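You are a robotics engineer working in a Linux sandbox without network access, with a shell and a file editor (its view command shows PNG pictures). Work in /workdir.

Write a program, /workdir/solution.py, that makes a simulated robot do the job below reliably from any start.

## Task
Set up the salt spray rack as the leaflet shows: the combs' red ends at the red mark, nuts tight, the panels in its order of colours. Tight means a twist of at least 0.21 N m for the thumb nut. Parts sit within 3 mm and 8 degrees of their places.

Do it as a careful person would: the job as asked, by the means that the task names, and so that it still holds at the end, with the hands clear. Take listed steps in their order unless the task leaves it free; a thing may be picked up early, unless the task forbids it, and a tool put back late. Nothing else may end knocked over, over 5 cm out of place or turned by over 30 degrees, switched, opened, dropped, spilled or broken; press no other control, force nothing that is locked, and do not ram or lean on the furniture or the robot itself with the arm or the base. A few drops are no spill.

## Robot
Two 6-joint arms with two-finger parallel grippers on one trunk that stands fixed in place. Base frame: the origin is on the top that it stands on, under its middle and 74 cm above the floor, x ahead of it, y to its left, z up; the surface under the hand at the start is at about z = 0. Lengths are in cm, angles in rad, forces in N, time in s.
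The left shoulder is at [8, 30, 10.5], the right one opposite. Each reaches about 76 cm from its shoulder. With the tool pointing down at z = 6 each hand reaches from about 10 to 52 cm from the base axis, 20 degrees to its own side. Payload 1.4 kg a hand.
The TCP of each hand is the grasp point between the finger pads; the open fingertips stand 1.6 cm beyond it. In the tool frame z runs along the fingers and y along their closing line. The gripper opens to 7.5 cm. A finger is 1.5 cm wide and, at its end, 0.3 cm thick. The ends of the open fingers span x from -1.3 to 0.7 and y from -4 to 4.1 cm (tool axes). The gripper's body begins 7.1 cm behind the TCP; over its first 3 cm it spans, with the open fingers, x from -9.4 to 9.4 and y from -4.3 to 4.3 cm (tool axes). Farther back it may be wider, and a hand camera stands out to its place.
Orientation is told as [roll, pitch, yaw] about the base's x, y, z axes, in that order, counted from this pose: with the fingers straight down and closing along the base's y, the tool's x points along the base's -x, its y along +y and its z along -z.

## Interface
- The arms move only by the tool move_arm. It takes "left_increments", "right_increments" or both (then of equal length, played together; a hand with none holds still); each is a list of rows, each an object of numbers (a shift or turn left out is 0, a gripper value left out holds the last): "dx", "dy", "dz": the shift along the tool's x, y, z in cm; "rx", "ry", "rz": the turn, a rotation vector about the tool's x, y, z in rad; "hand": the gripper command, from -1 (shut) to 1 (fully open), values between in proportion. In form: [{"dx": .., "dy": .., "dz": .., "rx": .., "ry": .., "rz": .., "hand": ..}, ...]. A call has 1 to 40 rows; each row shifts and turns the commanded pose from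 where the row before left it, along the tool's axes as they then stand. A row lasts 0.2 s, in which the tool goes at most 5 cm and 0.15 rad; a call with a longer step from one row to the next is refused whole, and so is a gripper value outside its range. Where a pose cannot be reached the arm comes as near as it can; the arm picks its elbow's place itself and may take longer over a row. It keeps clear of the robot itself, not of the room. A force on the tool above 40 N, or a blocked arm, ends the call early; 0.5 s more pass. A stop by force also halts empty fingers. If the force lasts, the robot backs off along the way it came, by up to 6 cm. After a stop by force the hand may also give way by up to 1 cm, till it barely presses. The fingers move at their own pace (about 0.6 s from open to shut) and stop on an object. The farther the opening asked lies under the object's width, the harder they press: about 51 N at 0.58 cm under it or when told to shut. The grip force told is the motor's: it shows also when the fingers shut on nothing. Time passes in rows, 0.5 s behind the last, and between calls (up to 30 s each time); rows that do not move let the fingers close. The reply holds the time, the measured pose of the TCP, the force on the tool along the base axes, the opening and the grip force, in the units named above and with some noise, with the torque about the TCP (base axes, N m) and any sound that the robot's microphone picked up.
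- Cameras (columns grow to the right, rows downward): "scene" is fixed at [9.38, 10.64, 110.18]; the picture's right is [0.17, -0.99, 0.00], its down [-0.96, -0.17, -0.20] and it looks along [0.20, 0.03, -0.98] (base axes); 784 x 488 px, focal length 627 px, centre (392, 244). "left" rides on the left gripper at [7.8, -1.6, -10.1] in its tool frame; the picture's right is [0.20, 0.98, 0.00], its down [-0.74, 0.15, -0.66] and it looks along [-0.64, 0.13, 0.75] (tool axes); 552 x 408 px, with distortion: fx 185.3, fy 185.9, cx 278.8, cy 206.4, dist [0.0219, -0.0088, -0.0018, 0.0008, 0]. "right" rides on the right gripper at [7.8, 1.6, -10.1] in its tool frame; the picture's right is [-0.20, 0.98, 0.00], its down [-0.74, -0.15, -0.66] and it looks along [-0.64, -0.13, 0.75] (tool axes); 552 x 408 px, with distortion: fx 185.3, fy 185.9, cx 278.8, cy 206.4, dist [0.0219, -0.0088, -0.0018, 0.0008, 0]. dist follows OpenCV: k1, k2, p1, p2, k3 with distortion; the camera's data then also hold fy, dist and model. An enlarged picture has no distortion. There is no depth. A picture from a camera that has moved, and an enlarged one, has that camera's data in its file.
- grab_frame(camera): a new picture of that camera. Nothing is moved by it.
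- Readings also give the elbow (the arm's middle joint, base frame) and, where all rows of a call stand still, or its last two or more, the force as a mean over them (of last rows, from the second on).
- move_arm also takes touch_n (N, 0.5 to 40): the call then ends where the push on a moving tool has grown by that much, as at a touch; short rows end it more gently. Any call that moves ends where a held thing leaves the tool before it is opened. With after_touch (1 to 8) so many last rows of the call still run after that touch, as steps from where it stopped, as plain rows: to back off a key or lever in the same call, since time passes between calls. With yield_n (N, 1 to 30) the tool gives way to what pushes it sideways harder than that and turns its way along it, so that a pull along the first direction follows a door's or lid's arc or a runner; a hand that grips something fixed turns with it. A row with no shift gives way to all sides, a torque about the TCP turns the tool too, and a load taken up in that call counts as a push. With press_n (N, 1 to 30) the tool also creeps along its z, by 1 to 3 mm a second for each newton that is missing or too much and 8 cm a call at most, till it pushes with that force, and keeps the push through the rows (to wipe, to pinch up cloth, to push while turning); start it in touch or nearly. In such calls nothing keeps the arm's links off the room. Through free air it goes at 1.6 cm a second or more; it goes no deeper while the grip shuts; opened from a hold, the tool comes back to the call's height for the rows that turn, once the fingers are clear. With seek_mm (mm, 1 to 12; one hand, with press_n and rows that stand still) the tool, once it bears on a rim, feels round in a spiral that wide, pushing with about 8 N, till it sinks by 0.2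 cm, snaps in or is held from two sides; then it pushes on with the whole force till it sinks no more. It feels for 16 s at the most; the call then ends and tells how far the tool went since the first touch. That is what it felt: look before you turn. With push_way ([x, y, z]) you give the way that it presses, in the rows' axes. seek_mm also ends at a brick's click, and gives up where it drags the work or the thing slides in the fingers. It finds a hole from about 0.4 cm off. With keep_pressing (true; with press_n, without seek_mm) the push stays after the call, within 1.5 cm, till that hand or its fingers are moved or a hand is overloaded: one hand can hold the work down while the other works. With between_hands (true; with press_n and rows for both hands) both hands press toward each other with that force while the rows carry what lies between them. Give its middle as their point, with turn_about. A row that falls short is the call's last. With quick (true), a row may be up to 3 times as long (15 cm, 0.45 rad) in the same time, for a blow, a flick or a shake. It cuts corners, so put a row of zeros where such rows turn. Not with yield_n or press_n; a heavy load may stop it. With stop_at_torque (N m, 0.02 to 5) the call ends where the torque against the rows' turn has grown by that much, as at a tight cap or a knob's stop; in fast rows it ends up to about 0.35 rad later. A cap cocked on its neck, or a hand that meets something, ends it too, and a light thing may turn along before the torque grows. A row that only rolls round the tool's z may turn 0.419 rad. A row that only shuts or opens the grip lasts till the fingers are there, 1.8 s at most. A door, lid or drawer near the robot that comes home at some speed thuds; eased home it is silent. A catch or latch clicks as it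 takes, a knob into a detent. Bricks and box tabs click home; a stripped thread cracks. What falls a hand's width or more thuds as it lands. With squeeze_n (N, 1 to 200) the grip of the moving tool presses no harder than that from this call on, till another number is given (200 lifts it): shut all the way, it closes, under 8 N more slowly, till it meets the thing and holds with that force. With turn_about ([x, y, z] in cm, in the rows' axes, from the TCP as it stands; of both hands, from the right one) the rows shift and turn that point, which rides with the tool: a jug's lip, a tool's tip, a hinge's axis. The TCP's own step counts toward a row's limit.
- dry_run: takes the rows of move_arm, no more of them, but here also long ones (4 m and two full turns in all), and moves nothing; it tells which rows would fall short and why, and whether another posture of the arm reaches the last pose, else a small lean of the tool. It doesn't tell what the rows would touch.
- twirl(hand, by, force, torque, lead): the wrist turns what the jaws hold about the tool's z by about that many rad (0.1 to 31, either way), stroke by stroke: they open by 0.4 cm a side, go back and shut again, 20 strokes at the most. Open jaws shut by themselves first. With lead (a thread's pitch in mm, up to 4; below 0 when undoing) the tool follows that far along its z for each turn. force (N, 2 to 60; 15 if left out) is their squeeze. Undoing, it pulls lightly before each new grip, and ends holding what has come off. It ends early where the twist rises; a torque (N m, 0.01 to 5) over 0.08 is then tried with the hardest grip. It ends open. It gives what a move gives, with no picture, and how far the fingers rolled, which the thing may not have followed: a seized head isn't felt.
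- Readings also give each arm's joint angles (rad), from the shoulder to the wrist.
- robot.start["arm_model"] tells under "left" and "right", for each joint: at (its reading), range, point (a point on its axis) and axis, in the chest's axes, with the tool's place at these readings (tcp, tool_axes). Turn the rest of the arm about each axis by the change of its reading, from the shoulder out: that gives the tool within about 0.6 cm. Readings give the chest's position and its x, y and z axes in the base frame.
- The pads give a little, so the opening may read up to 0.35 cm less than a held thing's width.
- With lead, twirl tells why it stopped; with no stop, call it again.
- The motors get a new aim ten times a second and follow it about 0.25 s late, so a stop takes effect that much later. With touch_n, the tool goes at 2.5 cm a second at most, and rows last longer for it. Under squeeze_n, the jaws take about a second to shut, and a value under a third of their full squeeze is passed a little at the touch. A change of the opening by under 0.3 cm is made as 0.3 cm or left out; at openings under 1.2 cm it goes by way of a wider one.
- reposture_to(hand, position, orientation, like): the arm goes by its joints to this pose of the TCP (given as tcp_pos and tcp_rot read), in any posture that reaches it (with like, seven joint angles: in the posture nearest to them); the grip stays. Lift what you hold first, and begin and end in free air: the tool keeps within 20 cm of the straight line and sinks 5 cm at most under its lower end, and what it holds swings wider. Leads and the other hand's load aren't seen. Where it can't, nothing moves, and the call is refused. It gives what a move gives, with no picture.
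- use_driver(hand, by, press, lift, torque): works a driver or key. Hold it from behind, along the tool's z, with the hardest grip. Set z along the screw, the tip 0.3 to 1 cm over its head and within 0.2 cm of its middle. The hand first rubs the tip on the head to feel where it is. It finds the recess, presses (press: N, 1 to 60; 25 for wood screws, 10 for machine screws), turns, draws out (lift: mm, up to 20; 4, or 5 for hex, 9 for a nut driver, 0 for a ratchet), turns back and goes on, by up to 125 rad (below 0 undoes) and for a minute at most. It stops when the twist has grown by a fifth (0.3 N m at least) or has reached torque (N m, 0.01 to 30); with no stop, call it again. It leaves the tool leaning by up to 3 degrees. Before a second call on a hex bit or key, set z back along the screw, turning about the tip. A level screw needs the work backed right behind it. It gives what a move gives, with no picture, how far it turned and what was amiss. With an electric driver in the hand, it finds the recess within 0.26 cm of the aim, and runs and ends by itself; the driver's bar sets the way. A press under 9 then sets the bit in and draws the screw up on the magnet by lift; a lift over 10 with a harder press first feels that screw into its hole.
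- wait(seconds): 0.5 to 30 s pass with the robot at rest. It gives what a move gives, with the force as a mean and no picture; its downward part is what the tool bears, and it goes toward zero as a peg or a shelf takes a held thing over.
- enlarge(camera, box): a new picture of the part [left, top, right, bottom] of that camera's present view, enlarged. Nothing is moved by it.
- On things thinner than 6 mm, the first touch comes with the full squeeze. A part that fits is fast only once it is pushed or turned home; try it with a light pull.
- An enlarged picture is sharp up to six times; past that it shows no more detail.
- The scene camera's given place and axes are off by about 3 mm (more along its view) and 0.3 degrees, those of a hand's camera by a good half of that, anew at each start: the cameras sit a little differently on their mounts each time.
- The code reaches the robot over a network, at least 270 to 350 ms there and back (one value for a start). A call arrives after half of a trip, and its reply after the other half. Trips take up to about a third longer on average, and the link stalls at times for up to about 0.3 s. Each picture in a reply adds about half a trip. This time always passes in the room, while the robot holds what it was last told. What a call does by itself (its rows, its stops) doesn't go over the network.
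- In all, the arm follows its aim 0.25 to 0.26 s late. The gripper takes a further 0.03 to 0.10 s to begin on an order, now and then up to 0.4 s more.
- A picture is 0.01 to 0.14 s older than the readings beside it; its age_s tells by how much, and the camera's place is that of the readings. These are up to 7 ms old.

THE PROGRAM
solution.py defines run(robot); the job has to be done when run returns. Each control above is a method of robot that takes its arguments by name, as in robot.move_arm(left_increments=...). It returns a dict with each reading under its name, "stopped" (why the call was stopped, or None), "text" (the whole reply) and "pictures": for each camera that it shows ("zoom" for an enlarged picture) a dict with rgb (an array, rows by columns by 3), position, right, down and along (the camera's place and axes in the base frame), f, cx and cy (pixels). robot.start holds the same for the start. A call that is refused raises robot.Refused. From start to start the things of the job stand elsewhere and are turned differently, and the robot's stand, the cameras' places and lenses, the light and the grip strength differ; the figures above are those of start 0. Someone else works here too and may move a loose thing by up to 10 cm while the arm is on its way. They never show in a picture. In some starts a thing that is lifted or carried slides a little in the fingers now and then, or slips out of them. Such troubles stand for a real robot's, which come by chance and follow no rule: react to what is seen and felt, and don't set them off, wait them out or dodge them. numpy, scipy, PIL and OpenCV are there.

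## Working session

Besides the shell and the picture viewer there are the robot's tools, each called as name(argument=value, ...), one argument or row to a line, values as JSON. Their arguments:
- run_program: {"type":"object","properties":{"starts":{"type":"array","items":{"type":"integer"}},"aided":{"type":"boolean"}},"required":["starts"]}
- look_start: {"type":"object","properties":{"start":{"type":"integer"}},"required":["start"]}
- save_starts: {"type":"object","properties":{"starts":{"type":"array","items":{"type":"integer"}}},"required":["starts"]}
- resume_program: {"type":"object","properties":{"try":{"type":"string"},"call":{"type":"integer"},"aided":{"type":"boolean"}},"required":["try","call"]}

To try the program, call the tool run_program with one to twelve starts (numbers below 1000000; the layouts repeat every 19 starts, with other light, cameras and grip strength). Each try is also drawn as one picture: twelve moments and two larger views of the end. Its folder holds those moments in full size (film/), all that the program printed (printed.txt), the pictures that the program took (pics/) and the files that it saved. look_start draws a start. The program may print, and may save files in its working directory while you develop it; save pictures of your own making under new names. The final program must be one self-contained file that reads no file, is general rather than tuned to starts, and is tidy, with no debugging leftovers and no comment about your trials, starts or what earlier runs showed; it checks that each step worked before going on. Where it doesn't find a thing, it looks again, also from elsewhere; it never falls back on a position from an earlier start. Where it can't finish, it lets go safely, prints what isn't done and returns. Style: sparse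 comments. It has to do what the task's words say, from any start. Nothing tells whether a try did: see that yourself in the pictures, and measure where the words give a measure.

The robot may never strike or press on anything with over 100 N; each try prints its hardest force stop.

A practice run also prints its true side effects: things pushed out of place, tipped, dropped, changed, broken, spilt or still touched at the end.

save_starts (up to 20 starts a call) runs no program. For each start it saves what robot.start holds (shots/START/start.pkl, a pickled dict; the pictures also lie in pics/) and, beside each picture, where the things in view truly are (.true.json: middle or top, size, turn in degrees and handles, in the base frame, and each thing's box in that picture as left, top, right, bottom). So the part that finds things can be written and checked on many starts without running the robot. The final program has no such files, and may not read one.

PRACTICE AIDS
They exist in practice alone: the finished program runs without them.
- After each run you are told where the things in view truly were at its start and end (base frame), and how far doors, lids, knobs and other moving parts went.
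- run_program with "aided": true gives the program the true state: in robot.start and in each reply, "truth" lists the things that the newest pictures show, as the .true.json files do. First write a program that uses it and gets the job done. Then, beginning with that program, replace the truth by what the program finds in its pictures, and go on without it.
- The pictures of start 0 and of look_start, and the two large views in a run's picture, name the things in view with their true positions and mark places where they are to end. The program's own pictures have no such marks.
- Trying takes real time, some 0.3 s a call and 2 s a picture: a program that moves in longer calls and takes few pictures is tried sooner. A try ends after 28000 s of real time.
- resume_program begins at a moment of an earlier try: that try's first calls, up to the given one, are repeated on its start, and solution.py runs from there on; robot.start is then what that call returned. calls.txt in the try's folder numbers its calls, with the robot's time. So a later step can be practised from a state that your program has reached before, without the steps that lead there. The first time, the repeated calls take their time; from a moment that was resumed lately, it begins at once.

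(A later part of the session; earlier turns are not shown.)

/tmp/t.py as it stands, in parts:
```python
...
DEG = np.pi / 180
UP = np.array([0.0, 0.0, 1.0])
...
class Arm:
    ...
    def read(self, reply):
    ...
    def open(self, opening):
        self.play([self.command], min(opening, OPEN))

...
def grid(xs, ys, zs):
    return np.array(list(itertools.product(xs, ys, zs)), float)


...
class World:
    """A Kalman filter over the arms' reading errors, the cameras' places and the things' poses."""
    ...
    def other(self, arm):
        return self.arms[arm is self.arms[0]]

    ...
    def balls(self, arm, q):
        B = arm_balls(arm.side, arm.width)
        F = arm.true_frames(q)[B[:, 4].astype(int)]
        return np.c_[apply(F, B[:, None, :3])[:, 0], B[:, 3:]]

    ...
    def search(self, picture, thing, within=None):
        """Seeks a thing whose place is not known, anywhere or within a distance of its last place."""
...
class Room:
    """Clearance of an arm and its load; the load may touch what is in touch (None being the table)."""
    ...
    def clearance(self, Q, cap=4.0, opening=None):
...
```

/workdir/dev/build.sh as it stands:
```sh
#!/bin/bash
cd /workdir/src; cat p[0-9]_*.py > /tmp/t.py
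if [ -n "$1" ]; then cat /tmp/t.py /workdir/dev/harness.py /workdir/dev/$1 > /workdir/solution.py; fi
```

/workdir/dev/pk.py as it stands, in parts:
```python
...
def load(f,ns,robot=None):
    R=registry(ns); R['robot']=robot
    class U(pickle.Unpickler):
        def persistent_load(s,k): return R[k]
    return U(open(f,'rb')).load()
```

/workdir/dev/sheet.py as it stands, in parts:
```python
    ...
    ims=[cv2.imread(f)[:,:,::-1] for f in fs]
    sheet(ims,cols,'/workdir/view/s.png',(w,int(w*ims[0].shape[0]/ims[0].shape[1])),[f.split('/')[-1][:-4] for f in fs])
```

```bash
cd /workdir; cat src/p3_vision.py; cat dev/harness.py dev/e11.py dev/e21.py dev/cfg.py dev/ed.py
```

```text
# ---------------------------------------------------------------- pictures

TABLE_TINT = np.array([-0.26, -0.01])


class Lens:
    def __init__(self, data):
        self.size = np.array(np.shape(data["rgb"])[1::-1])
        self.focal = np.array([data["f"], data.get("fy", data["f"])])
        self.centre = np.array([data["cx"], data["cy"]])
        self.distortion = data.get("dist")
        left, _, right = np.linalg.svd(np.c_[data["right"], data["down"], data["along"]])
        self.given = shift(*data["position"])
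        self.given[:3, :3] = left @ right

    def pixels(self, X):
        p = X[..., :2] / np.maximum(X[..., 2:], 0.5)
        if self.distortion is not None:
            k1, k2, p1, p2, _ = self.distortion
            x, y = p[..., 0], p[..., 1]
            r2 = np.minimum(x * x + y * y, 5)
            g = 1 + k1 * r2 + k2 * r2 * r2
            p = np.stack([x * g + 2 * p1 * x * y + p2 * (r2 + 2 * x * x),
                          y * g + p1 * (r2 + 2 * y * y) + 2 * p2 * x * y], -1)
        return p * self.focal + self.centre

    def shows(self, U, border=3):
        return ((U > border) & (U < self.size - border)).all(-1)

    def may_show(self, X):
        U = self.pixels(X[X[:, 2] > 1])
        return len(U) > 0 and (U.max(0) > 0).all() and (U.min(0) < self.size).all()


class Picture(Lens):
    def __init__(self, data, eye):
        super().__init__(data)
        self.eye, self.rgb = eye, np.asarray(data["rgb"])
        L = np.log(cv2.GaussianBlur(self.rgb.astype(np.float32), (0, 0), 0.6) + 20)
        self.shades = np.dstack([L.mean(2), 1.3 * (L[..., 0] - L[..., 1]), L[..., 2] - L[..., 1]])
        self.sort_colours()

    def sort_colours(self):
        """Maps of how well each pixel fits each colour, with the table as white balance."""
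        L = np.log(cv2.GaussianBlur(self.rgb.astype(np.float32), (0, 0), 0.8) + 10)
        u, v, light = L[..., 0] - L[..., 1], L[..., 2] - L[..., 1], L[..., 1]
        table = (u < -0.14) & (u > -0.45) & (v - u > 0.13) & (np.abs(v) < 0.15) & (light > 4.2)
        if table.mean() > 0.06:
            self.eye.cast = np.array([np.median(u[table]), np.median(v[table])]) - TABLE_TINT
        level = np.median(light[table]) if table.mean() > 0.02 else np.percentile(light, 60) + 0.25
        u, v, light = u - self.eye.cast[0], v - self.eye.cast[1], light - level
        self.tints = np.dstack([u, v, light])
        table = ramp(u, -0.09, -0.19) * ramp(np.abs(v), 0.25, 0.12) * ramp(light, -1.3, -0.8)
        red = ramp(u, 0.15, 0.4) * ramp(v + 0.4 * u, -0.1, 0.08)
        blue = ramp(v, 0.16, 0.33) * ramp(u, 0.1, -0.1)
        yellow = ramp(v, -0.25, -0.5) * ramp(u, -0.27, -0.12) * ramp(u + 0.3 * v, 0.14, 0.02)
        orange = ramp(v + 0.4 * u, 0, -0.2) * ramp(u + 0.3 * v, 0.1, 0.25)
        green = ramp(u, -0.15, -0.3) * ramp(v, -0.15, -0.28)
        white = ramp(np.hypot(u + 0.03, v + 0.03), 0.24, 0.15) * ramp(light, -0.3, -0.05)
        paint = np.maximum.reduce([red, blue, yellow, green])
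        self.maps = np.stack([0 * u, 1 - table, white, ramp(light, -0.55, -0.95), red, blue, yellow, orange, paint])
        self.maps = self.maps.astype(np.float32)

    def sample(self, maps, colour, U):
        I = np.clip(U, 0, self.size - 1).astype(int)
        return maps[colour, I[..., 1], I[..., 0]]

    def tint(self, X, cover):
        """The colour at some points and a 1, both weighted by the pixels that show them."""
        X = X[(X[:, 2] > 2) & self.shows(self.pixels(X))]
        I = self.pixels(X[~cover.hides(X)]).astype(int)
        pixels = len(np.unique(I // 2, axis=0))
        return np.r_[np.median(self.tints[I[:, 1], I[:, 0]], 0), 1] * pixels if pixels > 4 else np.zeros(4)

    def steps(self, U, N, reach, coarse=1, colour=PLAIN):
        """Strength of a change of colour along each normal, at every half (coarse) pixel."""
        shades = cv2.GaussianBlur(self.shades, (0, 0), 0.5 * coarse) if coarse > 1 else self.shades
        s = np.arange(-reach - 1, reach + 1.01, 0.5) * coarse
        along, total = np.c_[N[:, 1], -N[:, 0]], 0
        for k in (-1.2, 0, 1.2):
            Q = (U[:, None] + s[:, None] * N[:, None] + k * along[:, None] - 0.5).astype(np.float32)
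            total = total + cv2.remap(shades, Q[..., 0], Q[..., 1], cv2.INTER_LINEAR, borderMode=cv2.BORDER_REPLICATE) / 3
        change = total[:, 3:-1] - total[:, 1:-3]
        inward = np.reshape(np.select([colour == LIGHTER, colour == DARKER], [1, -1], 0), (-1, 1))
        return norm(change, axis=2) * np.where(inward * change[..., 0] < 0, 0.05, 1)


def pierced(X, eye, solids, margin):
    """Which of the points cannot be seen from the eye."""
    hit = np.zeros(len(X), bool)
    for S in solids:
        a, b = X @ S[:, :3].T + S[:, 3] - margin, (eye - X) @ S[:, :3].T
        t = -a / np.where(np.abs(b) < 1e-9, 1e-9, b)
        enter, leave = np.where(b < -1e-9, t, 0).max(1), np.where(b >= -1e-9, t, 1).min(1)
        hit |= np.maximum(enter, 0) < np.minimum(leave, 1)
    return hit


def near_rays(X, centres, radii):
    t = np.clip(X @ centres.T / (X * X).sum(1)[:, None], 0, 1)
    return norm(t[..., None] * X[:, None] - centres, axis=2) < radii


class Cover:
    """What may hide a point from a camera: shapes and balls, in the camera's frame."""

    def __init__(self, shapes, balls):
        self.shapes, self.balls = shapes, balls
        bounds = [np.vstack(shape.corners) for shape, _, _ in shapes]
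        self.centres = np.array([apply(M, (V.max(0) + V.min(0))[None] / 2)[0] for V, (_, M, _) in zip(bounds, shapes)])
        self.radii = np.array([norm(np.ptp(V, axis=0)) / 2 + 1 for V in bounds])

    def hides(self, X):
        hit = near_rays(X, self.balls[:, :3], self.balls[:, 3]).any(1)
        if self.shapes:
            for close, (shape, M, margin) in zip(near_rays(X, self.centres, self.radii).T, self.shapes):
                close = close & ~hit
                if close.any():
                    back = inv(M)
                    hit[close] = pierced(apply(back, X[close]), back[:3, 3], shape.solids, margin)
        return hit


class Contour:
    """Points on the visible edges of a shape with the pose M in a picture's camera frame."""

    def __init__(self, picture, shape, M, cover):
        eye, E = inv(M)[:3, 3], shape.edges
        front1, front2 = (((eye - E[:, :3]) * E[:, k:k + 3]).sum(1) > 0 for k in (6, 9))
        keep = np.where(E[:, 12] > 0, front1 | front2, front1 != front2)
        E, colour = E[keep], np.where(front1 & front2, PLAIN, E[:, 13])[keep].astype(int)
        a, d = E[:, :3], E[:, 3:6] - E[:, :3]
        sight = a + d / 2 - eye
        count = norm(np.cross(d, sight), axis=1) / np.maximum((sight ** 2).sum(1), 25) * picture.focal[0]
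        count /= np.clip(count.sum() / 150, 1.2, 3)
        ends = np.r_[0, np.cumsum(np.minimum(count, 400))]
        u = np.arange(0.5, ends[-1])
        i = np.searchsorted(ends, u) - 1
        X = a[i] + d[i] * ((u - ends[i]) / (ends[i + 1] - ends[i]))[:, None]
        Y = apply(M, X)
        ok = (Y[:, 2] > 2) & picture.shows(picture.pixels(Y), 4)
        ok[ok] = ~pierced(X[ok], eye, shape.solids, -0.03)
        self.whole = ok.sum()
        ok[ok] = ~cover.hides(Y[ok])
        ok[np.flatnonzero(ok)[RNG.permutation(ok.sum())[900:]]] = False
        self.X, self.Y, i = X[ok], Y[ok], i[ok]
        self.U, self.colour, self.edge = picture.pixels(self.Y), colour[i], np.flatnonzero(keep)[i]
        T = unit(picture.pixels(apply(M, self.X + 0.01 * unit(d[i]))) - self.U)
        N = np.c_[-T[:, 1], T[:, 0]]
        inward = picture.pixels(apply(M, self.X + 0.01 * E[i, 14:17])) - self.U
        self.N = N * np.where((inward * N).sum(1) < 0, -1, 1)[:, None]


def pixel_jacobian(picture, M, X):
    U = picture.pixels(apply(M, X))
    return np.stack([(picture.pixels(apply(M @ twist(1e-4 * e), X)) - U) * 1e4 for e in np.eye(6)], 2)


def align(picture, U, N, colour, J, C):
    """The twist, within the spread C, that best puts outlines around their colours."""
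    used = np.flatnonzero(colour > 0)
    if len(used) < 8:
        return np.zeros(6)
    used = RNG.permutation(used)[:250]
    U, N, colour, root = U[used], N[used], colour[used], np.linalg.cholesky(C)
    J = (J[used] @ root).astype(np.float32)
    weight = 1 / np.sqrt(np.bincount(colour)[colour])
    weight /= weight.sum()
    width = np.median(np.sqrt((J ** 2).sum((1, 2)) / 2))
    Z = np.vstack([np.zeros(6), RNG.normal(size=(1200, 6)) * 1.2])
    maps, scale = picture.maps.copy(), 1.0
    while True:
        blur = max(1.2, 0.4 * width * scale)
        for c in np.unique(colour):
            maps[c] = cv2.blur(cv2.blur(picture.maps[c], (int(1.2 * blur) * 2 + 1,) * 2), (int(blur) * 2 + 1,) * 2)
        Q = U + (Z.astype(np.float32) @ J.reshape(-1, 6).T).reshape(len(Z), -1, 2)
        contrast = picture.sample(maps, colour, Q + blur * N) - picture.sample(maps, colour, Q - blur * N)
        best = Z[np.argsort(0.002 * (Z * Z).sum(1) - contrast @ weight)[:16]]
        if width * scale < 1.0:
            return root @ best[0]
        scale *= 0.65
        Z = np.vstack([best, np.repeat(best, 24, 0) + RNG.normal(size=(384, 6)) * scale * 0.65])


def nearest_steps(strength, expected, window):
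    s = (np.arange(strength.shape[1]) - strength.shape[1] // 2) * 0.5
    peak = np.zeros(strength.shape, bool)
    peak[:, 1:-1] = (strength[:, 1:-1] >= strength[:, :-2]) & (strength[:, 1:-1] > strength[:, 2:])
    score = peak * strength / (strength + 0.05) * np.exp(-0.5 * ((s - expected[:, None]) / window) ** 2)
    j, rows = np.clip(score.argmax(1), 1, len(s) - 2), np.arange(len(strength))
    a, b, c = strength[rows, j - 1], strength[rows, j], strength[rows, j + 1]
    offset = s[j] + 0.25 * np.clip((a - c) / np.minimum(a - 2 * b + c, -1e-6), -1, 1)
    return offset, np.where(score[rows, j] > 0.02, (b / (b + 0.04)) ** 2, 0)


class Fit:
    """A shape's pose in a picture, sought within the spread C around M; quality is the share of edges met."""

    def __init__(self, picture, shape, M, C, cover, coarse=0):
        self.M, self.quality, self.contrast, self.points = M, 0.0, 0.0, 0
        total, prior = np.zeros(7), block_diag(inv(C), 0)
        blur = np.diag([0] * 6 + [1 / 0.3 ** 2])  # blur moves all edges in or out alike
        for window, scale in [(0, 1)] + [(2.5, coarse)] * (coarse > 0) + [(2.5, 1), (1.5, 1), (1.0, 1)]:
            c = Contour(picture, shape, self.M, cover)
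            if len(c.X) < 15:
                return
            J = pixel_jacobian(picture, self.M, c.X)
            if shape.round:
                J[..., 5] = 0
            if window == 0:
                d = align(picture, c.U, c.N, c.colour, J, C)
            else:
                J = np.c_[(J * c.N[..., None]).sum(1) / scale, np.ones(len(J))]
                strength = picture.steps(c.U, c.N, 7, scale, c.colour)
                noise = 0.35 ** 2 + (0.015 * picture.focal[0] / scale / np.median(c.Y[:, 2])) ** 2
                d = np.r_[self.best_start(strength, J[:, :6], C, total[:6]), 0] if window == 2.5 else np.zeros(7)
                for _ in range(4):
                    offset, weight = nearest_steps(strength, J @ d, window)
                    weight = weight / (1 + ((offset - J @ d) / (0.5 * window)) ** 2)
                    W = J.T * weight * min(1, 40 / max(weight.sum(), 1)) / noise
                    d = np.linalg.solve(W @ J + prior + blur, W @ offset - prior @ total)
            total[:6] += d[:6]
            self.M = self.M @ twist(d[:6])
        self.contour, self.points = c, len(c.X)
        miss = offset - J @ d
        self.met = (np.abs(miss) < 1) & (weight > 0.1)
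        self.quality = self.met.mean()
        coloured = c.colour > 0
        if coloured.sum() > 5:
            inside, outside = (picture.sample(picture.maps, c.colour, c.U + k * c.N) for k in (2, -2))
            self.contrast = (inside - outside)[coloured].mean()
        noise = inv(W @ J + 0.01 * prior + blur)
        self.noise = noise[:6, :6]
        self.shifted = untwist(inv(M) @ self.M) + (noise @ (W @ miss - 0.01 * prior @ total - blur @ d))[:6]

    @staticmethod
    def best_start(strength, J, C, total):
        """Tries many small twists, so that the fit does not settle on a neighbouring line."""
        root = np.linalg.cholesky(inv(inv(C) + J.T @ J / (len(J) * 1.5)))
        used = RNG.permutation(len(J))[:300]
        gain = np.sqrt(strength[used] / (strength[used] + 0.1))
        D, rows = np.vstack([np.zeros(6), RNG.normal(size=(900, 6)) @ root.T]), np.arange(len(used))
        for scale in (0.6, 0.35, 0.2, 0.1):
            smooth = gaussian_filter1d(gain, 3 * scale, axis=1)
            j = np.clip(np.rint(D @ J[used].T * 2).astype(int) + gain.shape[1] // 2, 0, gain.shape[1] - 1)
            cost = 0.003 * (((D + total) @ inv(C)) * (D + total)).sum(1) - smooth[rows, j].mean(1)
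            best = D[np.argsort(cost)[:12]]
            D = np.vstack([best, np.repeat(best, 25, 0) + RNG.normal(size=(300, 6)) @ root.T * scale])
        return best[0]


def candidates(picture, camera, shape, rest, cover, allowed):
    """Likely poses of a shape that rests on the table, best first."""
    anchor = apply(rest, shape.anchor[None])[0]
    rows, cols = np.nonzero(picture.maps[shape.colour, ::2, ::2] > 0.5)
    rays = np.c_[(np.c_[cols, rows] * 2 + 0.5 - picture.centre) / picture.focal, np.ones(len(rows))]
    fall = rays @ camera[2, :3]
    rays = (rays * ((anchor[2] - camera[2, 3]) / np.minimum(fall, -1e-6))[:, None])[fall < -0.1]
    seeds = apply(camera, rays)
    keep = allowed(seeds)
    cell = 0.5 if shape.colour in (RED, ORANGE, YELLOW, BLUE) else 1.0
    _, first = np.unique(np.rint(seeds[keep, :2] / cell), axis=0, return_index=True)
    seeds, rays = seeds[keep][first], rays[keep][first]
    seeds = RNG.permutation(seeds[~cover.hides(rays)])[:700] if len(seeds) else seeds
    if not len(seeds):
        return []
    upright = shape.round and abs(rest[2, 2]) > 0.99
    yaws = np.zeros(1) if upright else np.arange(0, 2 * np.pi, shape.pitch)
    turned = rz(yaws) @ shift(-anchor[0], -anchor[1]) @ rest
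    spots = apply(turned, shape.spots[:, :3]) @ camera[:3, :3]
    origins = apply(inv(camera), seeds * [1, 1, 0])
    colour, weight = shape.spots[:, 3].astype(int), shape.spots[:, 4]
    score = np.zeros((len(seeds), len(yaws)))
    for i, origin in enumerate(origins):
        U = picture.pixels(spots + origin)
        score[i] = np.where(picture.shows(U, 0), picture.sample(picture.maps, colour, U), 0.3) @ weight
    found = []
    while len(found) < 5 and score.max() > 0.4:
        i, j = np.unravel_index(score.argmax(), score.shape)
        found.append((score[i, j], shift(*seeds[i, :2]) @ turned[j]))
        score[np.ix_(norm(seeds - seeds[i], axis=1) < 2.5, np.cos(yaws - yaws[j]) > 0.9)] = 0
    return found


# ======== development harness ========
import sys as _sys, time as _time, traceback as _tb, functools as _ft, os as _os, pickle as _pickle
_sys.path.insert(0, '/workdir/dev')
import pk as _pk
np.set_printoptions(precision=2, suppress=True, linewidth=200)
_LOG = open('log.txt', 'a', buffering=1); _os.makedirs('st', exist_ok=True)
class _Proxy:
    def __init__(s, robot, n=0): s._r, s.n, s.t, s.start, s.Refused, s.job, s.truth, s.last = robot, n, robot.start.get('t', 0), robot.start, robot.Refused, None, None, None
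    def __getattr__(s, name):
        f = getattr(s._r, name)
        def call(**k):
            if name in ('grab_frame', 'enlarge') and s.job is not None and DUMP_LOOKS:
                w = s.job.world; P = w.P; w.P = P.astype(np.float32); _pk.dump(s.job, f'st/look{s.n+1}.pkl', globals(), s); w.P = P
            s.n += 1
            try: r = f(**k)
            except s.Refused as e: log('REFUSED', name, e); raise
            s.t = r.get('t', s.t); s.last = r
            if r.get('truth'): s.truth = r['truth']
            if r.get('stopped'): log('STOPPED', name, r['stopped'])
            for line in r['text'].split('\n'):
                if 'sound' in line or 'heard' in line or 'microphone' in line: log('SOUND', line[:200])
            return r
        return call
_R = None; _DEPTH = [0]; DUMP_LOOKS = True
def _s(x):
    if isinstance(x, Thing): return f'{x}{_R.job.world.things.index(x)}' if x.shape else x.name
    if isinstance(x, Arm): return x.name
    if isinstance(x, Way): return f'way({x.cost:.1f} {x.arm.name} f{x.family} t{x.twin} o{x.opening:.1f})'
    if isinstance(x, (Place, Slot)): return f'place({x.parent} {x.pose[:3,3]})'
    if isinstance(x, Shape): return x.name
    if isinstance(x, dict): return '{' + ' '.join(f'{_s(k)}:{_s(v)}' for k, v in x.items() if v is not None) + '}'
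    if isinstance(x, np.ndarray): return str(x) if x.size < 7 else (str(x[:3, 3]) if x.shape == (4, 4) else '.')
    if isinstance(x, (list, tuple)): return '[' + ' '.join(map(_s, x[:6])) + ']'
    if isinstance(x, float): return f'{x:.2f}'
    return '.' if callable(x) or isinstance(x, Picture) else str(x)
def log(*a): print(f'{_R.n:4d} {_R.t:5.0f}s', ' ' * _DEPTH[0], *map(_s, a), file=_LOG)
def trace(cls, names, before=True, after=None, save=False):
    for name in names.split():
        def wrap(f, name=name):
            @_ft.wraps(f)
            def g(self, *a, **k):
                if save: _pk.dump(_R.job, f'st/job{_R.n}.pkl', globals(), _R)
                if before: log(name + ('*' if save else ''), *a)
                _DEPTH[0] += before
                try: r = f(self, *a, **k)
                except Trouble as e: _DEPTH[0] -= before; log(name, 'TROUBLE', e); raise
                _DEPTH[0] -= before
                if after: after(name, self, a, r)
                return r
            return g
        if hasattr(cls, name): setattr(cls, name, wrap(getattr(cls, name)))
def _off(name, job, a, r):
    arm, thing, place = a[:3]
    if thing.known:
        d = untwist(job.offset(thing, place)); M, H = job.world.relative(thing, place.parent); sd = np.sqrt(np.abs(np.diag(H @ job.world.P @ H.T)))
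        log(' =', name, r, d[:3], d[3:] / DEG, 'sd', sd[:3], sd[3:] / DEG)
trace(Job, 'deliver survey colour_order finish', save=True)
trace(Job, 'pick insert set_down hand_over screw tighten', save=True)
trace(Job, 'grasp check_hold let_go enter push_home draw_out bring leave recover look_at park drag')
trace(Job, 'watch', False, _off)
trace(Job, 'look', False, lambda n, j, a, r: log('look', a[0], 'zoom' if len(a) > 1 and a[1] is not None else '', r))
trace(Job, 'travel glide', False, lambda n, j, a, r: log(n, a[0], a[0].true_tool(), (a[0].q / DEG).round()))
def _h(n, j, a, r):
    d = untwist(j.offset(a[0], a[1]))
    if _sys._getframe(2).f_code.co_name == 'enter': log(' touch %.2f' % (r - a[1].depth), d[:3], d[3:] / DEG, 'aim', frame_of(a[1])[:3, :3].T @ _sys._getframe(2).f_locals['aim'])
trace(Job, 'height', False, _h)
trace(Job, 'twist_on', False, lambda n, j, a, r: log('stroke', a[2], r))
trace(Arm, 'settle', False, lambda n, arm, a, r: log(n, r))
trace(Arm, 'shut open', False, lambda n, arm, a, r: log(n, a[0], '->', arm.width))
trace(World, 'search', False, lambda n, w, a, r: r and log('found', a[1], a[1].pose))
trace(Planner, 'plan', False, lambda n, p, a, r: log('plan', p.thing, r))
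def begin(robot, state=None):
    global _R
    _R = _Proxy(robot)
    if state:
        _R.n = int(state.split('/')[-1].replace('job', '').replace('look', '').split('.')[0]) - ('/look' in state); _R.job = _pk.load(state, globals(), _R)
        _R.job.world.P = _R.job.world.P.astype(float)
    else: _R.job = Job(_R)
    return _R.job
def save(name): _pk.dump(_R.job, name, globals(), _R)
STATE = None
try: exec(open('/workdir/dev/cfg.py').read())
except FileNotFoundError: pass
def run(robot):
    job = begin(robot, STATE)
    try: job.work()
    except SystemExit: print('exit', _R.n)
    except Trouble as e: print('gave up', e, _R.n)
    save(f'st/job{_R.n}.pkl')
STATE = None
try: exec(open('/workdir/dev/cfg.py').read())
except FileNotFoundError: pass
def run(robot):
    job = begin(robot, STATE)
    n = [0]
    Job.recover0 = Job.recover
    def recover(self):
        n[0] += 1
        if n[0] > 3: raise SystemExit
        Job.recover0(self)
    Job.recover = recover
    try:
        if not job.world.surveyed: job.survey()
        if not getattr(job, 'order', None): job.colour_order()
        job.fit_all(COMB)
        job.fit_panels()
        for shape in (CYLINDER, FUNNEL): job.fit_all(shape)
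        for arm in job.arms: job.park(arm)
    except SystemExit: print('exit', _R.n)
    except Trouble as e: print('gave up', e, _R.n)
    save(f'st/job{_R.n}.pkl')
STATE=None
def sub(p, a, b, n=1):
    p='/workdir/src/'+[f for f in __import__('os').listdir('/workdir/src') if f.startswith(p)][0]
    s=open(p).read()
    assert s.count(a)>=1, ('missing', a[:60])
    assert n==0 or s.count(a)==n, ('count', s.count(a), a[:60])
    open(p,'w').write(s.replace(a,b))
def between(p, a, b, new):
    p='/workdir/src/'+[f for f in __import__('os').listdir('/workdir/src') if f.startswith(p)][0]
    s=open(p).read()
    i=s.index(a); j=s.index(b,i+1) if b else len(s)
    open(p,'w').write(s[:i]+new+s[j:])
```

```bash
cd /workdir/dev; export OMP_NUM_THREADS=1 OPENBLAS_NUM_THREADS=1; ./build.sh; cat > dr1.py <<'E'
import pickle,re,sys
exec(open('/tmp/t.py').read())
np.set_printoptions(precision=2, suppress=True, linewidth=200)
d=pickle.load(open('/workdir/runs/031_start10/dry.pkl','rb'))
import glob
st=pickle.load(open(glob.glob('/workdir/shots/*/start.pkl')[0],'rb'))
class R: start=st
w=World(R()); w.surveyed=True; w.table=[-100,100]
arms={a.name:a for a in w.arms}
for a in w.arms: a.errors[:]=0
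out=[]
for name,Q,text,oq in d:
    a=arms[name]; w.other(a).q=oq
    room=Room(w,a)
    room.solids=room.solids[:2]
    c=room.clearance(Q,8.0)
    m=re.search(r'short: row (\d+).*?\(row \d+: ([^;]*);',text)
    if m:
        k=int(m.group(1))-1
        out.append((c[k], name,m.group(2),k,(Q[k]/DEG).round(), c[max(k-1,0)], c[:k+1].min()))
    else: out.append((c.min(),name,'ok'))
import collections
print(collections.Counter(o[2] for o in out))
for o in sorted([o for o in out if o[2]!='ok'],key=lambda o:-o[6])[:60]: print('%.1f'%o[0],*o[1:5],'%.1f %.1f'%o[5:])
print(np.percentile([o[0] for o in out if o[2]=='ok'],[0,1,5,10,25]))
E
python dr1.py
```

```text
Counter({'ok': 558, "the arm would meet the robot's body": 113, 'the arm would meet the other arm': 29})
8.0 left the arm would meet the robot's body 27 [-84.   4. -53. -76. -49.  30.] 8.0 6.1
8.0 left the arm would meet the robot's body 38 [-103.   20.  -53. -123.  -12.   -6.] 8.0 6.0
8.0 left the arm would meet the robot's body 38 [-100.  -13.   -6. -142.  -16.  -11.] 8.0 5.9
5.7 left the arm would meet the robot's body 33 [-90. -15. -22. -93. -63. -13.] 6.2 5.7
4.9 left the arm would meet the robot's body 33 [-100.  -15.   -6. -116.  -42.  -55.] 5.9 4.9
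3.9 right the arm would meet the other arm 34 [ 67.  43. -42. -40. -60. -14.] 5.3 3.9
3.9 left the arm would meet the robot's body 29 [  52.  -41.  -45. -126.   20.   27.] 4.3 3.9
3.7 right the arm would meet the robot's body 36 [ 113.    8.  -36. -106.  -34.   41.] 4.8 3.7
3.6 right the arm would meet the robot's body 30 [ 98.  -1. -33. -80.  51.  54.] 4.8 3.6
3.5 left the arm would meet the robot's body 30 [-101.    2.  -50.  -60.  -52.  -72.] 5.0 3.5
3.2 left the arm would meet the other arm 36 [ -87.    5.   19. -129.  -57.  -49.] 4.2 3.2
3.1 left the arm would meet the other arm 31 [ -58.   47.  -48. -138.  -38.    0.] 4.6 3.1
3.2 left the arm would meet the robot's body 38 [-125.    1.  -15. -155.   59.  -45.] 2.8 2.7
2.5 left the arm would meet the robot's body 30 [ -96.  -20.   10. -134.  -26.   65.] 2.2 2.2
2.1 right the arm would meet the robot's body 38 [ 82. -56.  68. -42.  32.  80.] 2.6 2.1
2.6 left the arm would meet the robot's body 33 [-108.  -31.   55.  -19.  -65.  -95.] 2.5 1.7
1.3 right the arm would meet the robot's body 39 [101. -62.  74. -44.  37. -70.] 1.8 1.3
0.8 right the arm would meet the robot's body 28 [-73. -48. -44. -68. -52.  49.] 0.8 0.8
0.6 right the arm would meet the robot's body 22 [ 61.  -2.  46.  -9.  16. -46.] 1.0 0.6
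0.6 left the arm would meet the robot's body 29 [-16.  -1.  62. -16. -57.  84.] 0.6 0.6
0.6 right the arm would meet the robot's body 37 [-28. -36.  54. -14. -40.  24.] 0.7 0.6
0.4 right the arm would meet the other arm 34 [  90.   17.  -12. -100.   66.  -65.] 1.6 0.4
0.3 right the arm would meet the robot's body 22 [ 50.  -9.  48.  -8.  21. -57.] 0.9 0.3
0.3 left the arm would meet the robot's body 21 [ -1. -24.  41.  -7.  10.  52.] 0.9 0.3
0.1 right the arm would meet the robot's body 29 [ 78.  -0.  43. -16. -22. -22.] 0.3 0.1
0.6 left the arm would meet the other arm 26 [ -85.   12.    7. -114.  -30.   33.] 1.4 0.0
-0.0 left the arm would meet the robot's body 31 [-99.   2. -31. -37. -32. -43.] 1.7 -0.0
-0.1 right the arm would meet the other arm 35 [  89.   31.   16. -108.  -35.   50.] 1.3 -0.1
-0.1 right the arm would meet the robot's body 35 [ 79. -44.  49. -10.  30.  76.] 0.3 -0.1
0.1 right the arm would meet the other arm 39 [100.  39. -41. -19. -19.  76.] -0.1 -0.1
-0.2 right the arm would meet the robot's body 24 [-11. -31.  40.  -6.  -0.  24.] -0.1 -0.2
-0.2 left the arm would meet the other arm 30 [ -76.   12.  -16. -107.   -6.  -54.] 1.5 -0.2
-0.2 left the arm would meet the robot's body 24 [-75.  13.  47. -13. -27.  67.] 1.0 -0.2
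-0.3 right the arm would meet the robot's body 23 [-39.  -3.  47. -30. -38.   8.] -0.1 -0.3
-0.4 right the arm would meet the robot's body 37 [-119.  -33.   73.  -27.  -70.   56.] 0.2 -0.4
-0.4 left the arm would meet the robot's body 32 [  57.  -41.  -52. -124.   57.   54.] 1.6 -0.4
-0.5 right the arm would meet the robot's body 38 [113.  -8.   1. -17. -42.  50.] 0.5 -0.5
-0.6 left the arm would meet the robot's body 38 [-35. -31.  75. -30.  78. -72.] 0.1 -0.6
-0.7 right the arm would meet the robot's body 36 [101.  -7.  57. -84. -70.  53.] -0.5 -0.7
-0.7 left the arm would meet the robot's body 32 [-65.  25.  20. -19. -59. -45.] -0.4 -0.7
-0.7 right the arm would meet the robot's body 21 [-63. -43.  42. -10. -40. -36.] -0.3 -0.7
-0.8 left the arm would meet the other arm 33 [-91.  21. -47. -46.  -3. -85.] -0.0 -0.8
-0.8 left the arm would meet the robot's body 25 [-25.  -0.  41. -20.  44.  19.] -0.4 -0.8
-0.8 right the arm would meet the robot's body 24 [-18. -42.  53. -43. -42.   6.] -0.5 -0.8
-0.8 right the arm would meet the robot's body 24 [-23. -38.  52. -42. -49.   1.] -0.4 -0.8
-0.9 right the arm would meet the robot's body 24 [ 62.  -3.  45. -37.  46. -46.] -0.5 -0.9
-0.9 right the arm would meet the robot's body 23 [ 56. -12.  48. -18. -14. -19.] -0.6 -0.9
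-0.9 left the arm would meet the other arm 32 [-66.  57. -53. -92.  -7.  18.] 0.4 -0.9
-0.9 right the arm would meet the robot's body 21 [ 42. -28.  43. -26.  29.  17.] -0.5 -0.9
-0.9 right the arm would meet the other arm 22 [ 75.  17. -29. -85.  25.  31.] 0.7 -0.9
-0.9 left the arm would meet the robot's body 20 [-68.  14.  41. -19. -24. -10.] -0.5 -0.9
-0.6 left the arm would meet the other arm 38 [-95.  30. -46. -69.  59.   4.] -0.9 -0.9
-0.9 left the arm would meet the robot's body 35 [-100.    4.  -33.  -10.  -15.  -59.] 0.2 -0.9
-1.0 right the arm would meet the robot's body 32 [104.  -7.  29. -28. -65. -33.] -0.8 -1.0
-1.0 left the arm would meet the robot's body 27 [ -89.  -28.   32. -104.  -41.   33.] 1.1 -1.0
-1.0 left the arm would meet the robot's body 25 [ 83. -51.  44.  -7.  32.  31.] -0.7 -1.0
-1.0 left the arm would meet the robot's body 24 [-23. -40.  40. -10. -48. -49.] -0.7 -1.0
-1.1 right the arm would meet the other arm 25 [ 76.  29. -43. -59.  13. -52.] -0.5 -1.1
-1.2 left the arm would meet the robot's body 20 [-44. -12.  44. -10.  39.  35.] -0.7 -1.2
-1.2 left the arm would meet the robot's body 30 [-106.    2.  -37.  -50.  -24.  -62.] 0.6 -1.2
[-7.73 -5.15 -0.91  0.35  4.18]
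```

```bash
cd /workdir/dev; export OMP_NUM_THREADS=1 OPENBLAS_NUM_THREADS=1; cat > dr2.py <<'E'
exec(open('dr1.py').read().split('out=[]')[0])
ok=[];bad=[]
for name,Q,text,oq in d:
    a=arms[name]
    m=re.search(r'short: row (\d+).*?\(row \d+: ([^;]*);',text)
    k=int(m.group(1))-1 if m else 40
    B=np.array([w.balls(a,q) for q in Q[:k+1]])
    ok+=list(B[:k])
    if m and 'body' in m.group(2): bad.append((B[k],Q[k],name))
ok=np.array(ok)
import matplotlib; matplotlib.use('Agg'); import matplotlib.pyplot as plt
fig,ax=plt.subplots(1,3,figsize=(18,8))
# free space: points inside ok balls
P=ok.reshape(-1,5); P=P[(np.abs(P[:,1])<25)&(P[:,0]<25)]
print(len(P))
xs=np.arange(-35,20,1.0); zs=np.arange(0,80,1.0); ys=np.arange(-20,21,1.0)
G=grid(xs,[0],zs)
def dist(G):
    D=np.full(len(G),9.0)
    for i in range(0,len(P),2000):
        p=P[i:i+2000]; D=np.minimum(D,(norm(G[:,None]-p[None,:,:3],axis=2)-p[:,3]).min(1))
    return D
D=dist(G).reshape(len(xs),len(zs))
im=ax[0].imshow(D.T,origin='lower',extent=(xs[0],xs[-1],0,80),vmin=-3,vmax=9); plt.colorbar(im)
for a_,z in zip(ax[1:],(25,45)):
    D=dist(grid(xs,ys,[z])).reshape(len(xs),len(ys)); a_.imshow(D.T,origin='lower',extent=(xs[0],xs[-1],-20,20),vmin=-3,vmax=9); a_.set_title(str(z))
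plt.savefig('/workdir/view/s.png',dpi=70)
for B,q,name in bad:
    a=arms[name]; room=Room(w,a); room.solids=room.solids[:2]; c=room.clearance(q,8.0)[0]
    if c>1:
        i=(np.hypot(B[:,0],B[:,1])-B[:,3]).argmin()
        print(name,(q/DEG).round(),'%.1f'%c,B[i],'%.1f'%(np.hypot(B[i,0],B[i,1])-B[i,3]))
E
python dr2.py
```

```text
Traceback (most recent call last):
  File "/workdir/dev/dr2.py", line 11, in <module>
    import matplotlib; matplotlib.use('Agg'); import matplotlib.pyplot as plt
    ^^^^^^^^^^^^^^^^^
ModuleNotFoundError: No module named 'matplotlib'
```

View /workdir/view/s.png

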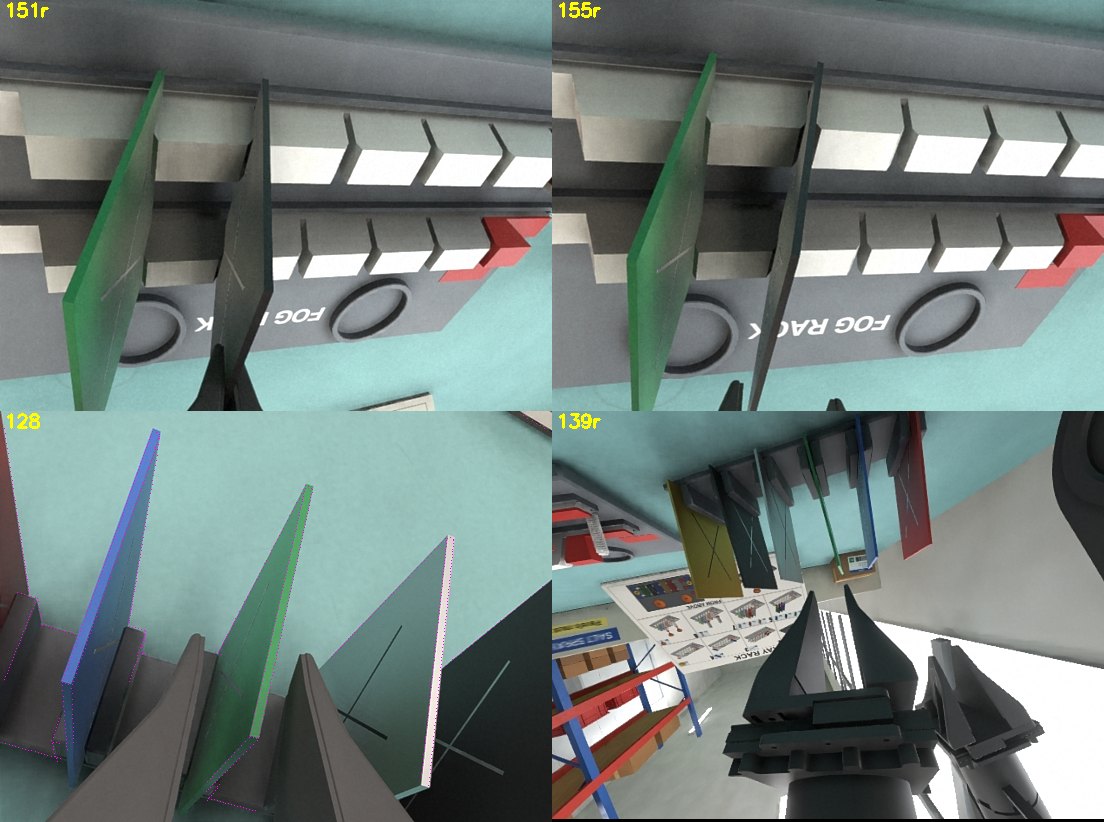

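```bash
cd /workdir/dev; export OMP_NUM_THREADS=1 OPENBLAS_NUM_THREADS=1; cat > dr2.py <<'E'
exec(open('dr1.py').read().split('out=[]')[0])
ok=[];bad=[]
for name,Q,text,oq in d:
    a=arms[name]
    m=re.search(r'short: row (\d+).*?\(row \d+: ([^;]*);',text)
    k=int(m.group(1))-1 if m else 40
    B=np.array([w.balls(a,q) for q in Q[:k+1]])
    ok+=list(B[:k])
    if m and 'body' in m.group(2): bad.append((B[k],Q[k],name))
ok=np.array(ok)
P=ok.reshape(-1,5); P=P[(np.abs(P[:,1])<25)&(P[:,0]<25)&(P[:,3]>1)]
print(len(P))
xs=np.arange(-35,20,1.0); zs=np.arange(0,80,1.0); ys=np.arange(-20,21,1.0)
def dist(G):
    D=np.full(len(G),9.0)
    for i in range(0,len(P),2000):
        p=P[i:i+2000]; D=np.minimum(D,(norm(G[:,None]-p[None,:,:3],axis=2)-p[:,3]).min(1))
    return D
def im(D): return cv2.resize(cv2.applyColorMap((np.clip((D.T[::-1]+3)/12,0,1)*255).astype(np.uint8),cv2.COLORMAP_JET),None,fx=8,fy=8,interpolation=0)
A=im(dist(grid(xs,[0],zs)).reshape(len(xs),len(zs)))
B_=np.vstack([im(dist(grid(xs,ys[:40],[z])).reshape(len(xs),40)) for z in (25,45)])
cv2.imwrite('/workdir/view/s.png',np.hstack([A,B_]))
for B,q,name in bad:
    a=arms[name]; room=Room(w,a); room.solids=room.solids[:2]; c=room.clearance(q,8.0)[0]
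    if c>1:
        i=(np.hypot(B[:,0],B[:,1])-B[:,3]).argmin()
        print(name,(q/DEG).round(),'%.1f'%c,B[i],'%.1f'%(np.hypot(B[i,0],B[i,1])-B[i,3]))
E
python dr2.py
```

```text
279477
left [-103.   20.  -53. -123.  -12.   -6.] 8.0 [ 0.23  0.4  56.98  4.8   4.  ] -4.3
right [ 82. -56.  68. -42.  32.  80.] 2.1 [ 3.17 -8.5   6.13  0.15  6.  ] 8.9
left [-108.  -31.   55.  -19.  -65.  -95.] 2.6 [ 5.36 16.87 22.65  4.8   4.  ] 12.9
left [-100.  -13.   -6. -142.  -16.  -11.] 8.0 [ 0.02 -0.51 58.    1.4   6.  ] -0.9
left [  52.  -41.  -45. -126.   20.   27.] 3.9 [-4.25 12.5  55.57  4.8   4.  ] 8.4
left [-101.    2.  -50.  -60.  -52.  -72.] 3.5 [ 0.74  0.07 61.27  1.4   6.  ] -0.7
left [-90. -15. -22. -93. -63. -13.] 5.7 [ 1.57  1.8  52.36  2.5   6.  ] -0.1
right [ 113.    8.  -36. -106.  -34.   41.] 3.7 [-1.66  1.32 67.52  1.9   6.  ] 0.2
right [101. -62.  74. -44.  37. -70.] 1.3 [ -1.9  -12.52  12.31   1.2    6.  ] 11.5
right [ 98.  -1. -33. -80.  51.  54.] 3.6 [-2.73 -1.89 59.96  3.8   6.  ] -0.5
left [-84.   4. -53. -76. -49.  30.] 8.0 [ 0.64  2.3  63.2   1.9   6.  ] 0.5
left [-125.    1.  -15. -155.   59.  -45.] 3.2 [-0.78  2.04 56.26  1.9   6.  ] 0.3
left [ -96.  -20.   10. -134.  -26.   65.] 2.5 [ 0.07 -0.01 57.52  1.2   6.  ] -1.1
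left [-100.  -15.   -6. -116.  -42.  -55.] 4.9 [ 1.79  0.77 57.62  1.4   6.  ] 0.5
```

View /workdir/view/s.png

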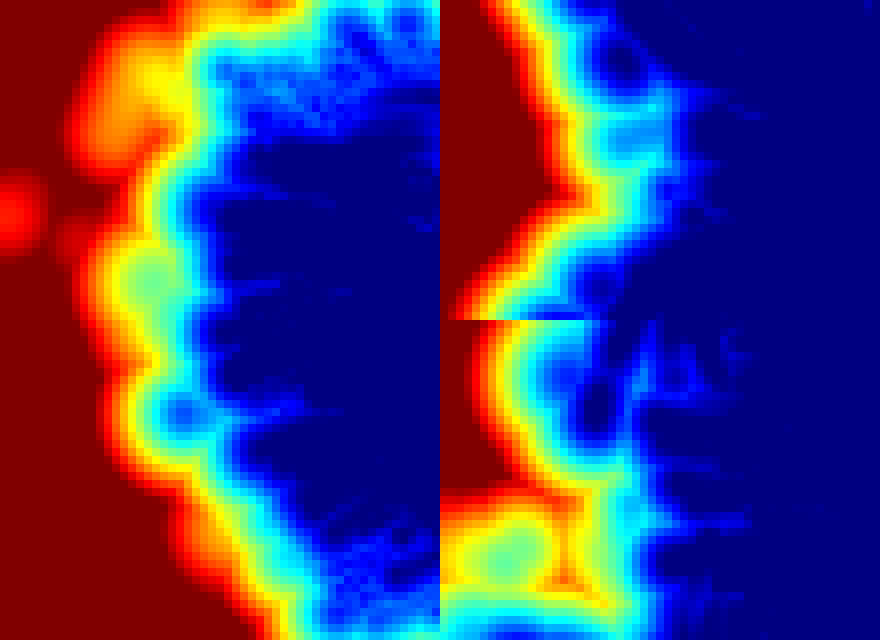

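```bash
cd /workdir/dev; export OMP_NUM_THREADS=1 OPENBLAS_NUM_THREADS=1; cat > dr3.py <<'E'
exec(open('dr1.py').read().split('out=[]')[0])
import collections
okmin=collections.defaultdict(lambda:99); rows=[]
def pairs(a,q,oq):
    B=w.balls(a,q); o=w.other(a); C=w.balls(o,oq)
    C=np.vstack([C,np.c_[np.linspace(o.root-7*UP,o.root+2*UP,3),np.full(3,5.5),np.zeros(3)]])
    D=norm(B[:,None,:3]-C[:,:3],axis=2)-B[:,3:4]-C[:,3]
    def kind(B): return np.where((B[:,4]==6)&(B[:,3]<1.25),7,B[:,4]).astype(int)
    kb,kc=kind(B),kind(C)
    return {(i,j):D[np.ix_(kb==i,kc==j)].min() for i in np.unique(kb) for j in np.unique(kc)},B,C,D
for name,Q,text,oq in d:
    a=arms[name]
    m=re.search(r'short: row (\d+).*?\(row \d+: ([^;]*);',text)
    k=int(m.group(1))-1 if m else 40
    if abs(Q[-1,0])<0.7 : continue
    for q in Q[max(k-12,0):k]:
        for p,v in pairs(a,q,oq)[0].items(): okmin[p]=min(okmin[p],v)
    if m and 'other' in m.group(2):
        P,B,C,D=pairs(a,Q[k],oq); i,j=np.unravel_index(D.argmin(),D.shape)
        print(name,(Q[k]/DEG).round(),[(int(p[0]),int(p[1]),round(float(v),1)) for p,v in sorted(P.items(),key=lambda x:x[1])[:3]],B[i,:4],C[j,:4])
print({(int(k[0]),int(k[1])):round(float(v),1) for k,v in okmin.items() if v<8})
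print(re.search('short by.*',[x[2] for x in d if 'short' in x[2]][0]).group(0))
E
python dr3.py
```

```text
left [-83.  39. -21. -44. -74. -12.] [(7, 1, -1.6), (6, 1, -0.1), (7, 0, 1.4)] [  3.37 -25.57  18.71   1.2 ] [  3.12 -29.98  19.23   4.8 ]
right [  90.   17.  -12. -100.   66.  -65.] [(7, 2, 2.2), (6, 2, 3.7), (7, 1, 6.3)] [-1.75 22.02 39.06  1.2 ] [-4.13 29.94 40.24  5.  ]
left [ -86.   43.  -15. -124.  -16.  -31.] [(7, 1, -3.6), (6, 1, -2.2), (6, 6, -1.9)] [  1.31 -30.89  27.04   1.2 ] [ -0.79 -29.96  26.21   4.8 ]
left [-83.  43. -51. -53.  22. -98.] [(7, 6, -3.3), (6, 6, -2.7), (6, 7, -1.4)] [ 21.09 -30.1   34.85   1.  ] [ 22.25 -30.11  35.8    3.8 ]
left [-78.  36. -25. -58. -21.  60.] [(7, 1, -2.0), (7, 0, -0.8), (7, 6, 2.3)] [  6.55 -30.86  18.19   0.15] [  5.07 -29.99  15.74   4.8 ]
right [  77.   37.  -26. -124.  -45.   -6.] [(7, 6, -2.9), (6, 6, -2.3), (6, 7, -1.6)] [24.27 29.44 36.57  1.2 ] [22.39 30.13 35.83  3.8 ]
right [ 76.  29. -43. -59.  13. -52.] [(7, 4, -1.1), (7, 6, -0.2), (7, 2, 0.1)] [17.84 25.37 46.09  1.2 ] [17.76 30.05 44.5   4.8 ]
left [-66.  57. -53. -92.  -7.  18.] [(7, 6, -0.9), (4, 7, -0.5), (7, 7, -0.4)] [ 29.26 -33.02  34.6    1.2 ] [ 27.05 -33.13  34.84   1.9 ]
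right [  69.   51.  -32. -111.   36.   40.] [(6, 7, -2.8), (7, 6, -1.6), (6, 6, -1.5)] [23.89 27.41 25.23  3.8 ] [23.77 26.11 24.97  0.38]
right [ 96.  24. -16. -81. -27.  41.] [(7, 1, -1.9), (7, 6, -1.0), (7, 2, -0.8)] [-1.02 26.7  31.48  1.2 ] [-2.7  29.95 29.72  4.8 ]
right [ 96.  20. -32. -78. -28.  26.] [(7, 2, -1.4), (7, 4, 1.0), (6, 2, 3.4)] [ 5.29 27.23 42.09  0.38] [ 3.99 29.99 43.27  4.3 ]
right [100.  39. -41. -19. -19.  76.] [(7, 1, 0.1), (7, 0, 1.6), (6, 1, 2.0)] [ 1.08 24.16 21.75  1.  ] [ 1.19 29.97 22.73  4.8 ]
left [ -87.    5.   19. -129.  -57.  -49.] [(7, 2, 3.8), (6, 6, 5.3), (7, 1, 6.6)] [ -2.86 -21.46  37.77   0.15] [ -4.19 -29.94  40.21   5.  ]
left [-86.  52. -51. -76.  49.  68.] [(6, 6, -3.5), (4, 6, -3.4), (7, 6, -2.3)] [ 12.07 -26.21  29.42   3.8 ] [ 10.35 -28.38  30.08   2.5 ]
left [ -58.   47.  -48. -138.  -38.    0.] [(6, 7, 3.1), (7, 4, 3.4), (6, 6, 3.9)] [ 35.21 -25.65  34.49   2.5 ] [ 28.45 -25.19  33.51   1.2 ]
right [ 75.  17. -29. -85.  25.  31.] [(7, 4, -0.9), (7, 2, -0.3), (7, 6, 3.1)] [18.49 27.02 48.99  0.15] [16.01 30.02 47.77  4.8 ]
left [ -85.   12.    7. -114.  -30.   33.] [(7, 1, 0.6), (7, 2, 1.0), (7, 6, 2.9)] [  2.34 -27.    29.73   0.15] [ -0.79 -29.96  26.21   4.8 ]
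left [-87.  44. -40. -47.  69.  76.] [(6, 1, -2.7), (6, 0, -2.5), (7, 6, -1.1)] [  9.48 -28.86  16.65   2.5 ] [  5.07 -29.99  15.74   4.8 ]
left [-95.  30. -46. -69.  59.   4.] [(7, 2, -0.6), (7, 4, 0.3), (7, 6, 1.2)] [  9.51 -25.45  44.61   1.  ] [  8.29 -30.01  44.9    4.3 ]
right [ 67.  43. -42. -40. -60. -14.] [(4, 7, 3.9), (6, 7, 5.1), (4, 6, 5.1)] [21.91 15.39 31.4   4.8 ] [22.11 25.23 30.08  1.2 ]
right [ 75.  41. -29. -97. -27. -64.] [(6, 7, -4.2), (7, 6, -2.6), (6, 6, -2.3)] [23.25 24.83 29.41  3.8 ] [23.32 25.44 29.26  1.  ]
right [ 72.  28. -26. -92.  -6.  25.] [(7, 6, -2.8), (7, 4, -2.7), (6, 4, -1.0)] [22.67 28.35 36.08  0.8 ] [22.39 30.13 35.83  3.8 ]
left [-91.  21. -47. -46.  -3. -85.] [(7, 2, -0.8), (7, 4, 2.7), (6, 2, 6.4)] [  8.61 -26.7   46.46   0.15] [  8.29 -30.01  44.9    4.3 ]
left [-86.  46. -36. -88.   9.   5.] [(6, 6, -3.4), (6, 0, -3.3), (6, 1, -2.6)] [ 11.36 -29.07  27.51   3.8 ] [ 10.35 -28.38  30.08   2.5 ]
right [  89.   31.   16. -108.  -35.   50.] [(7, 0, -0.1), (6, 0, 1.0), (6, 1, 2.7)] [ 7.93 23.7   8.81  1.2 ] [ 6.  30.   8.   5.5]
right [  76.   38.  -15. -123.   -4.  -56.] [(6, 7, -3.9), (7, 6, -3.0), (6, 6, -2.7)] [20.51 24.42 30.06  3.8 ] [20.82 25.24 29.39  1.2 ]
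right [ 92.  45. -59. -42.  -3.  98.] [(7, 2, -1.9), (6, 2, -1.6), (6, 1, -1.4)] [-0.83 30.47 34.89  1.2 ] [-4.84 29.94 33.57  5.  ]
left [ -76.   12.  -16. -107.   -6.  -54.] [(7, 4, -0.2), (7, 2, 2.6), (7, 6, 3.0)] [ 18.59 -26.08  47.87   0.15] [ 15.94 -30.05  47.77   4.8 ]
left [-86.  21.  -0. -90. -39.   7.] [(7, 1, -1.7), (7, 6, 0.6), (6, 6, 2.0)] [  1.04 -27.62  19.99   0.15] [  3.12 -29.98  19.23   4.8 ]
{(4, 0): 3.7, (4, 1): 3.9, (4, 2): 4.1, (4, 4): 3.2, (4, 6): -1.6, (4, 7): -0.8, (6, 0): -0.8, (6, 1): -0.4, (6, 2): 1.1, (6, 4): -0.4, (6, 6): -3.6, (6, 7): -3.5, (7, 0): 1.2, (7, 1): -1.4, (7, 2): -0.0, (7, 4): -0.9, (7, 6): -4.1, (7, 7): -1.9}
short by 0.3 cm and 0.0 rad; no clear posture reaches the last pose from here)
```

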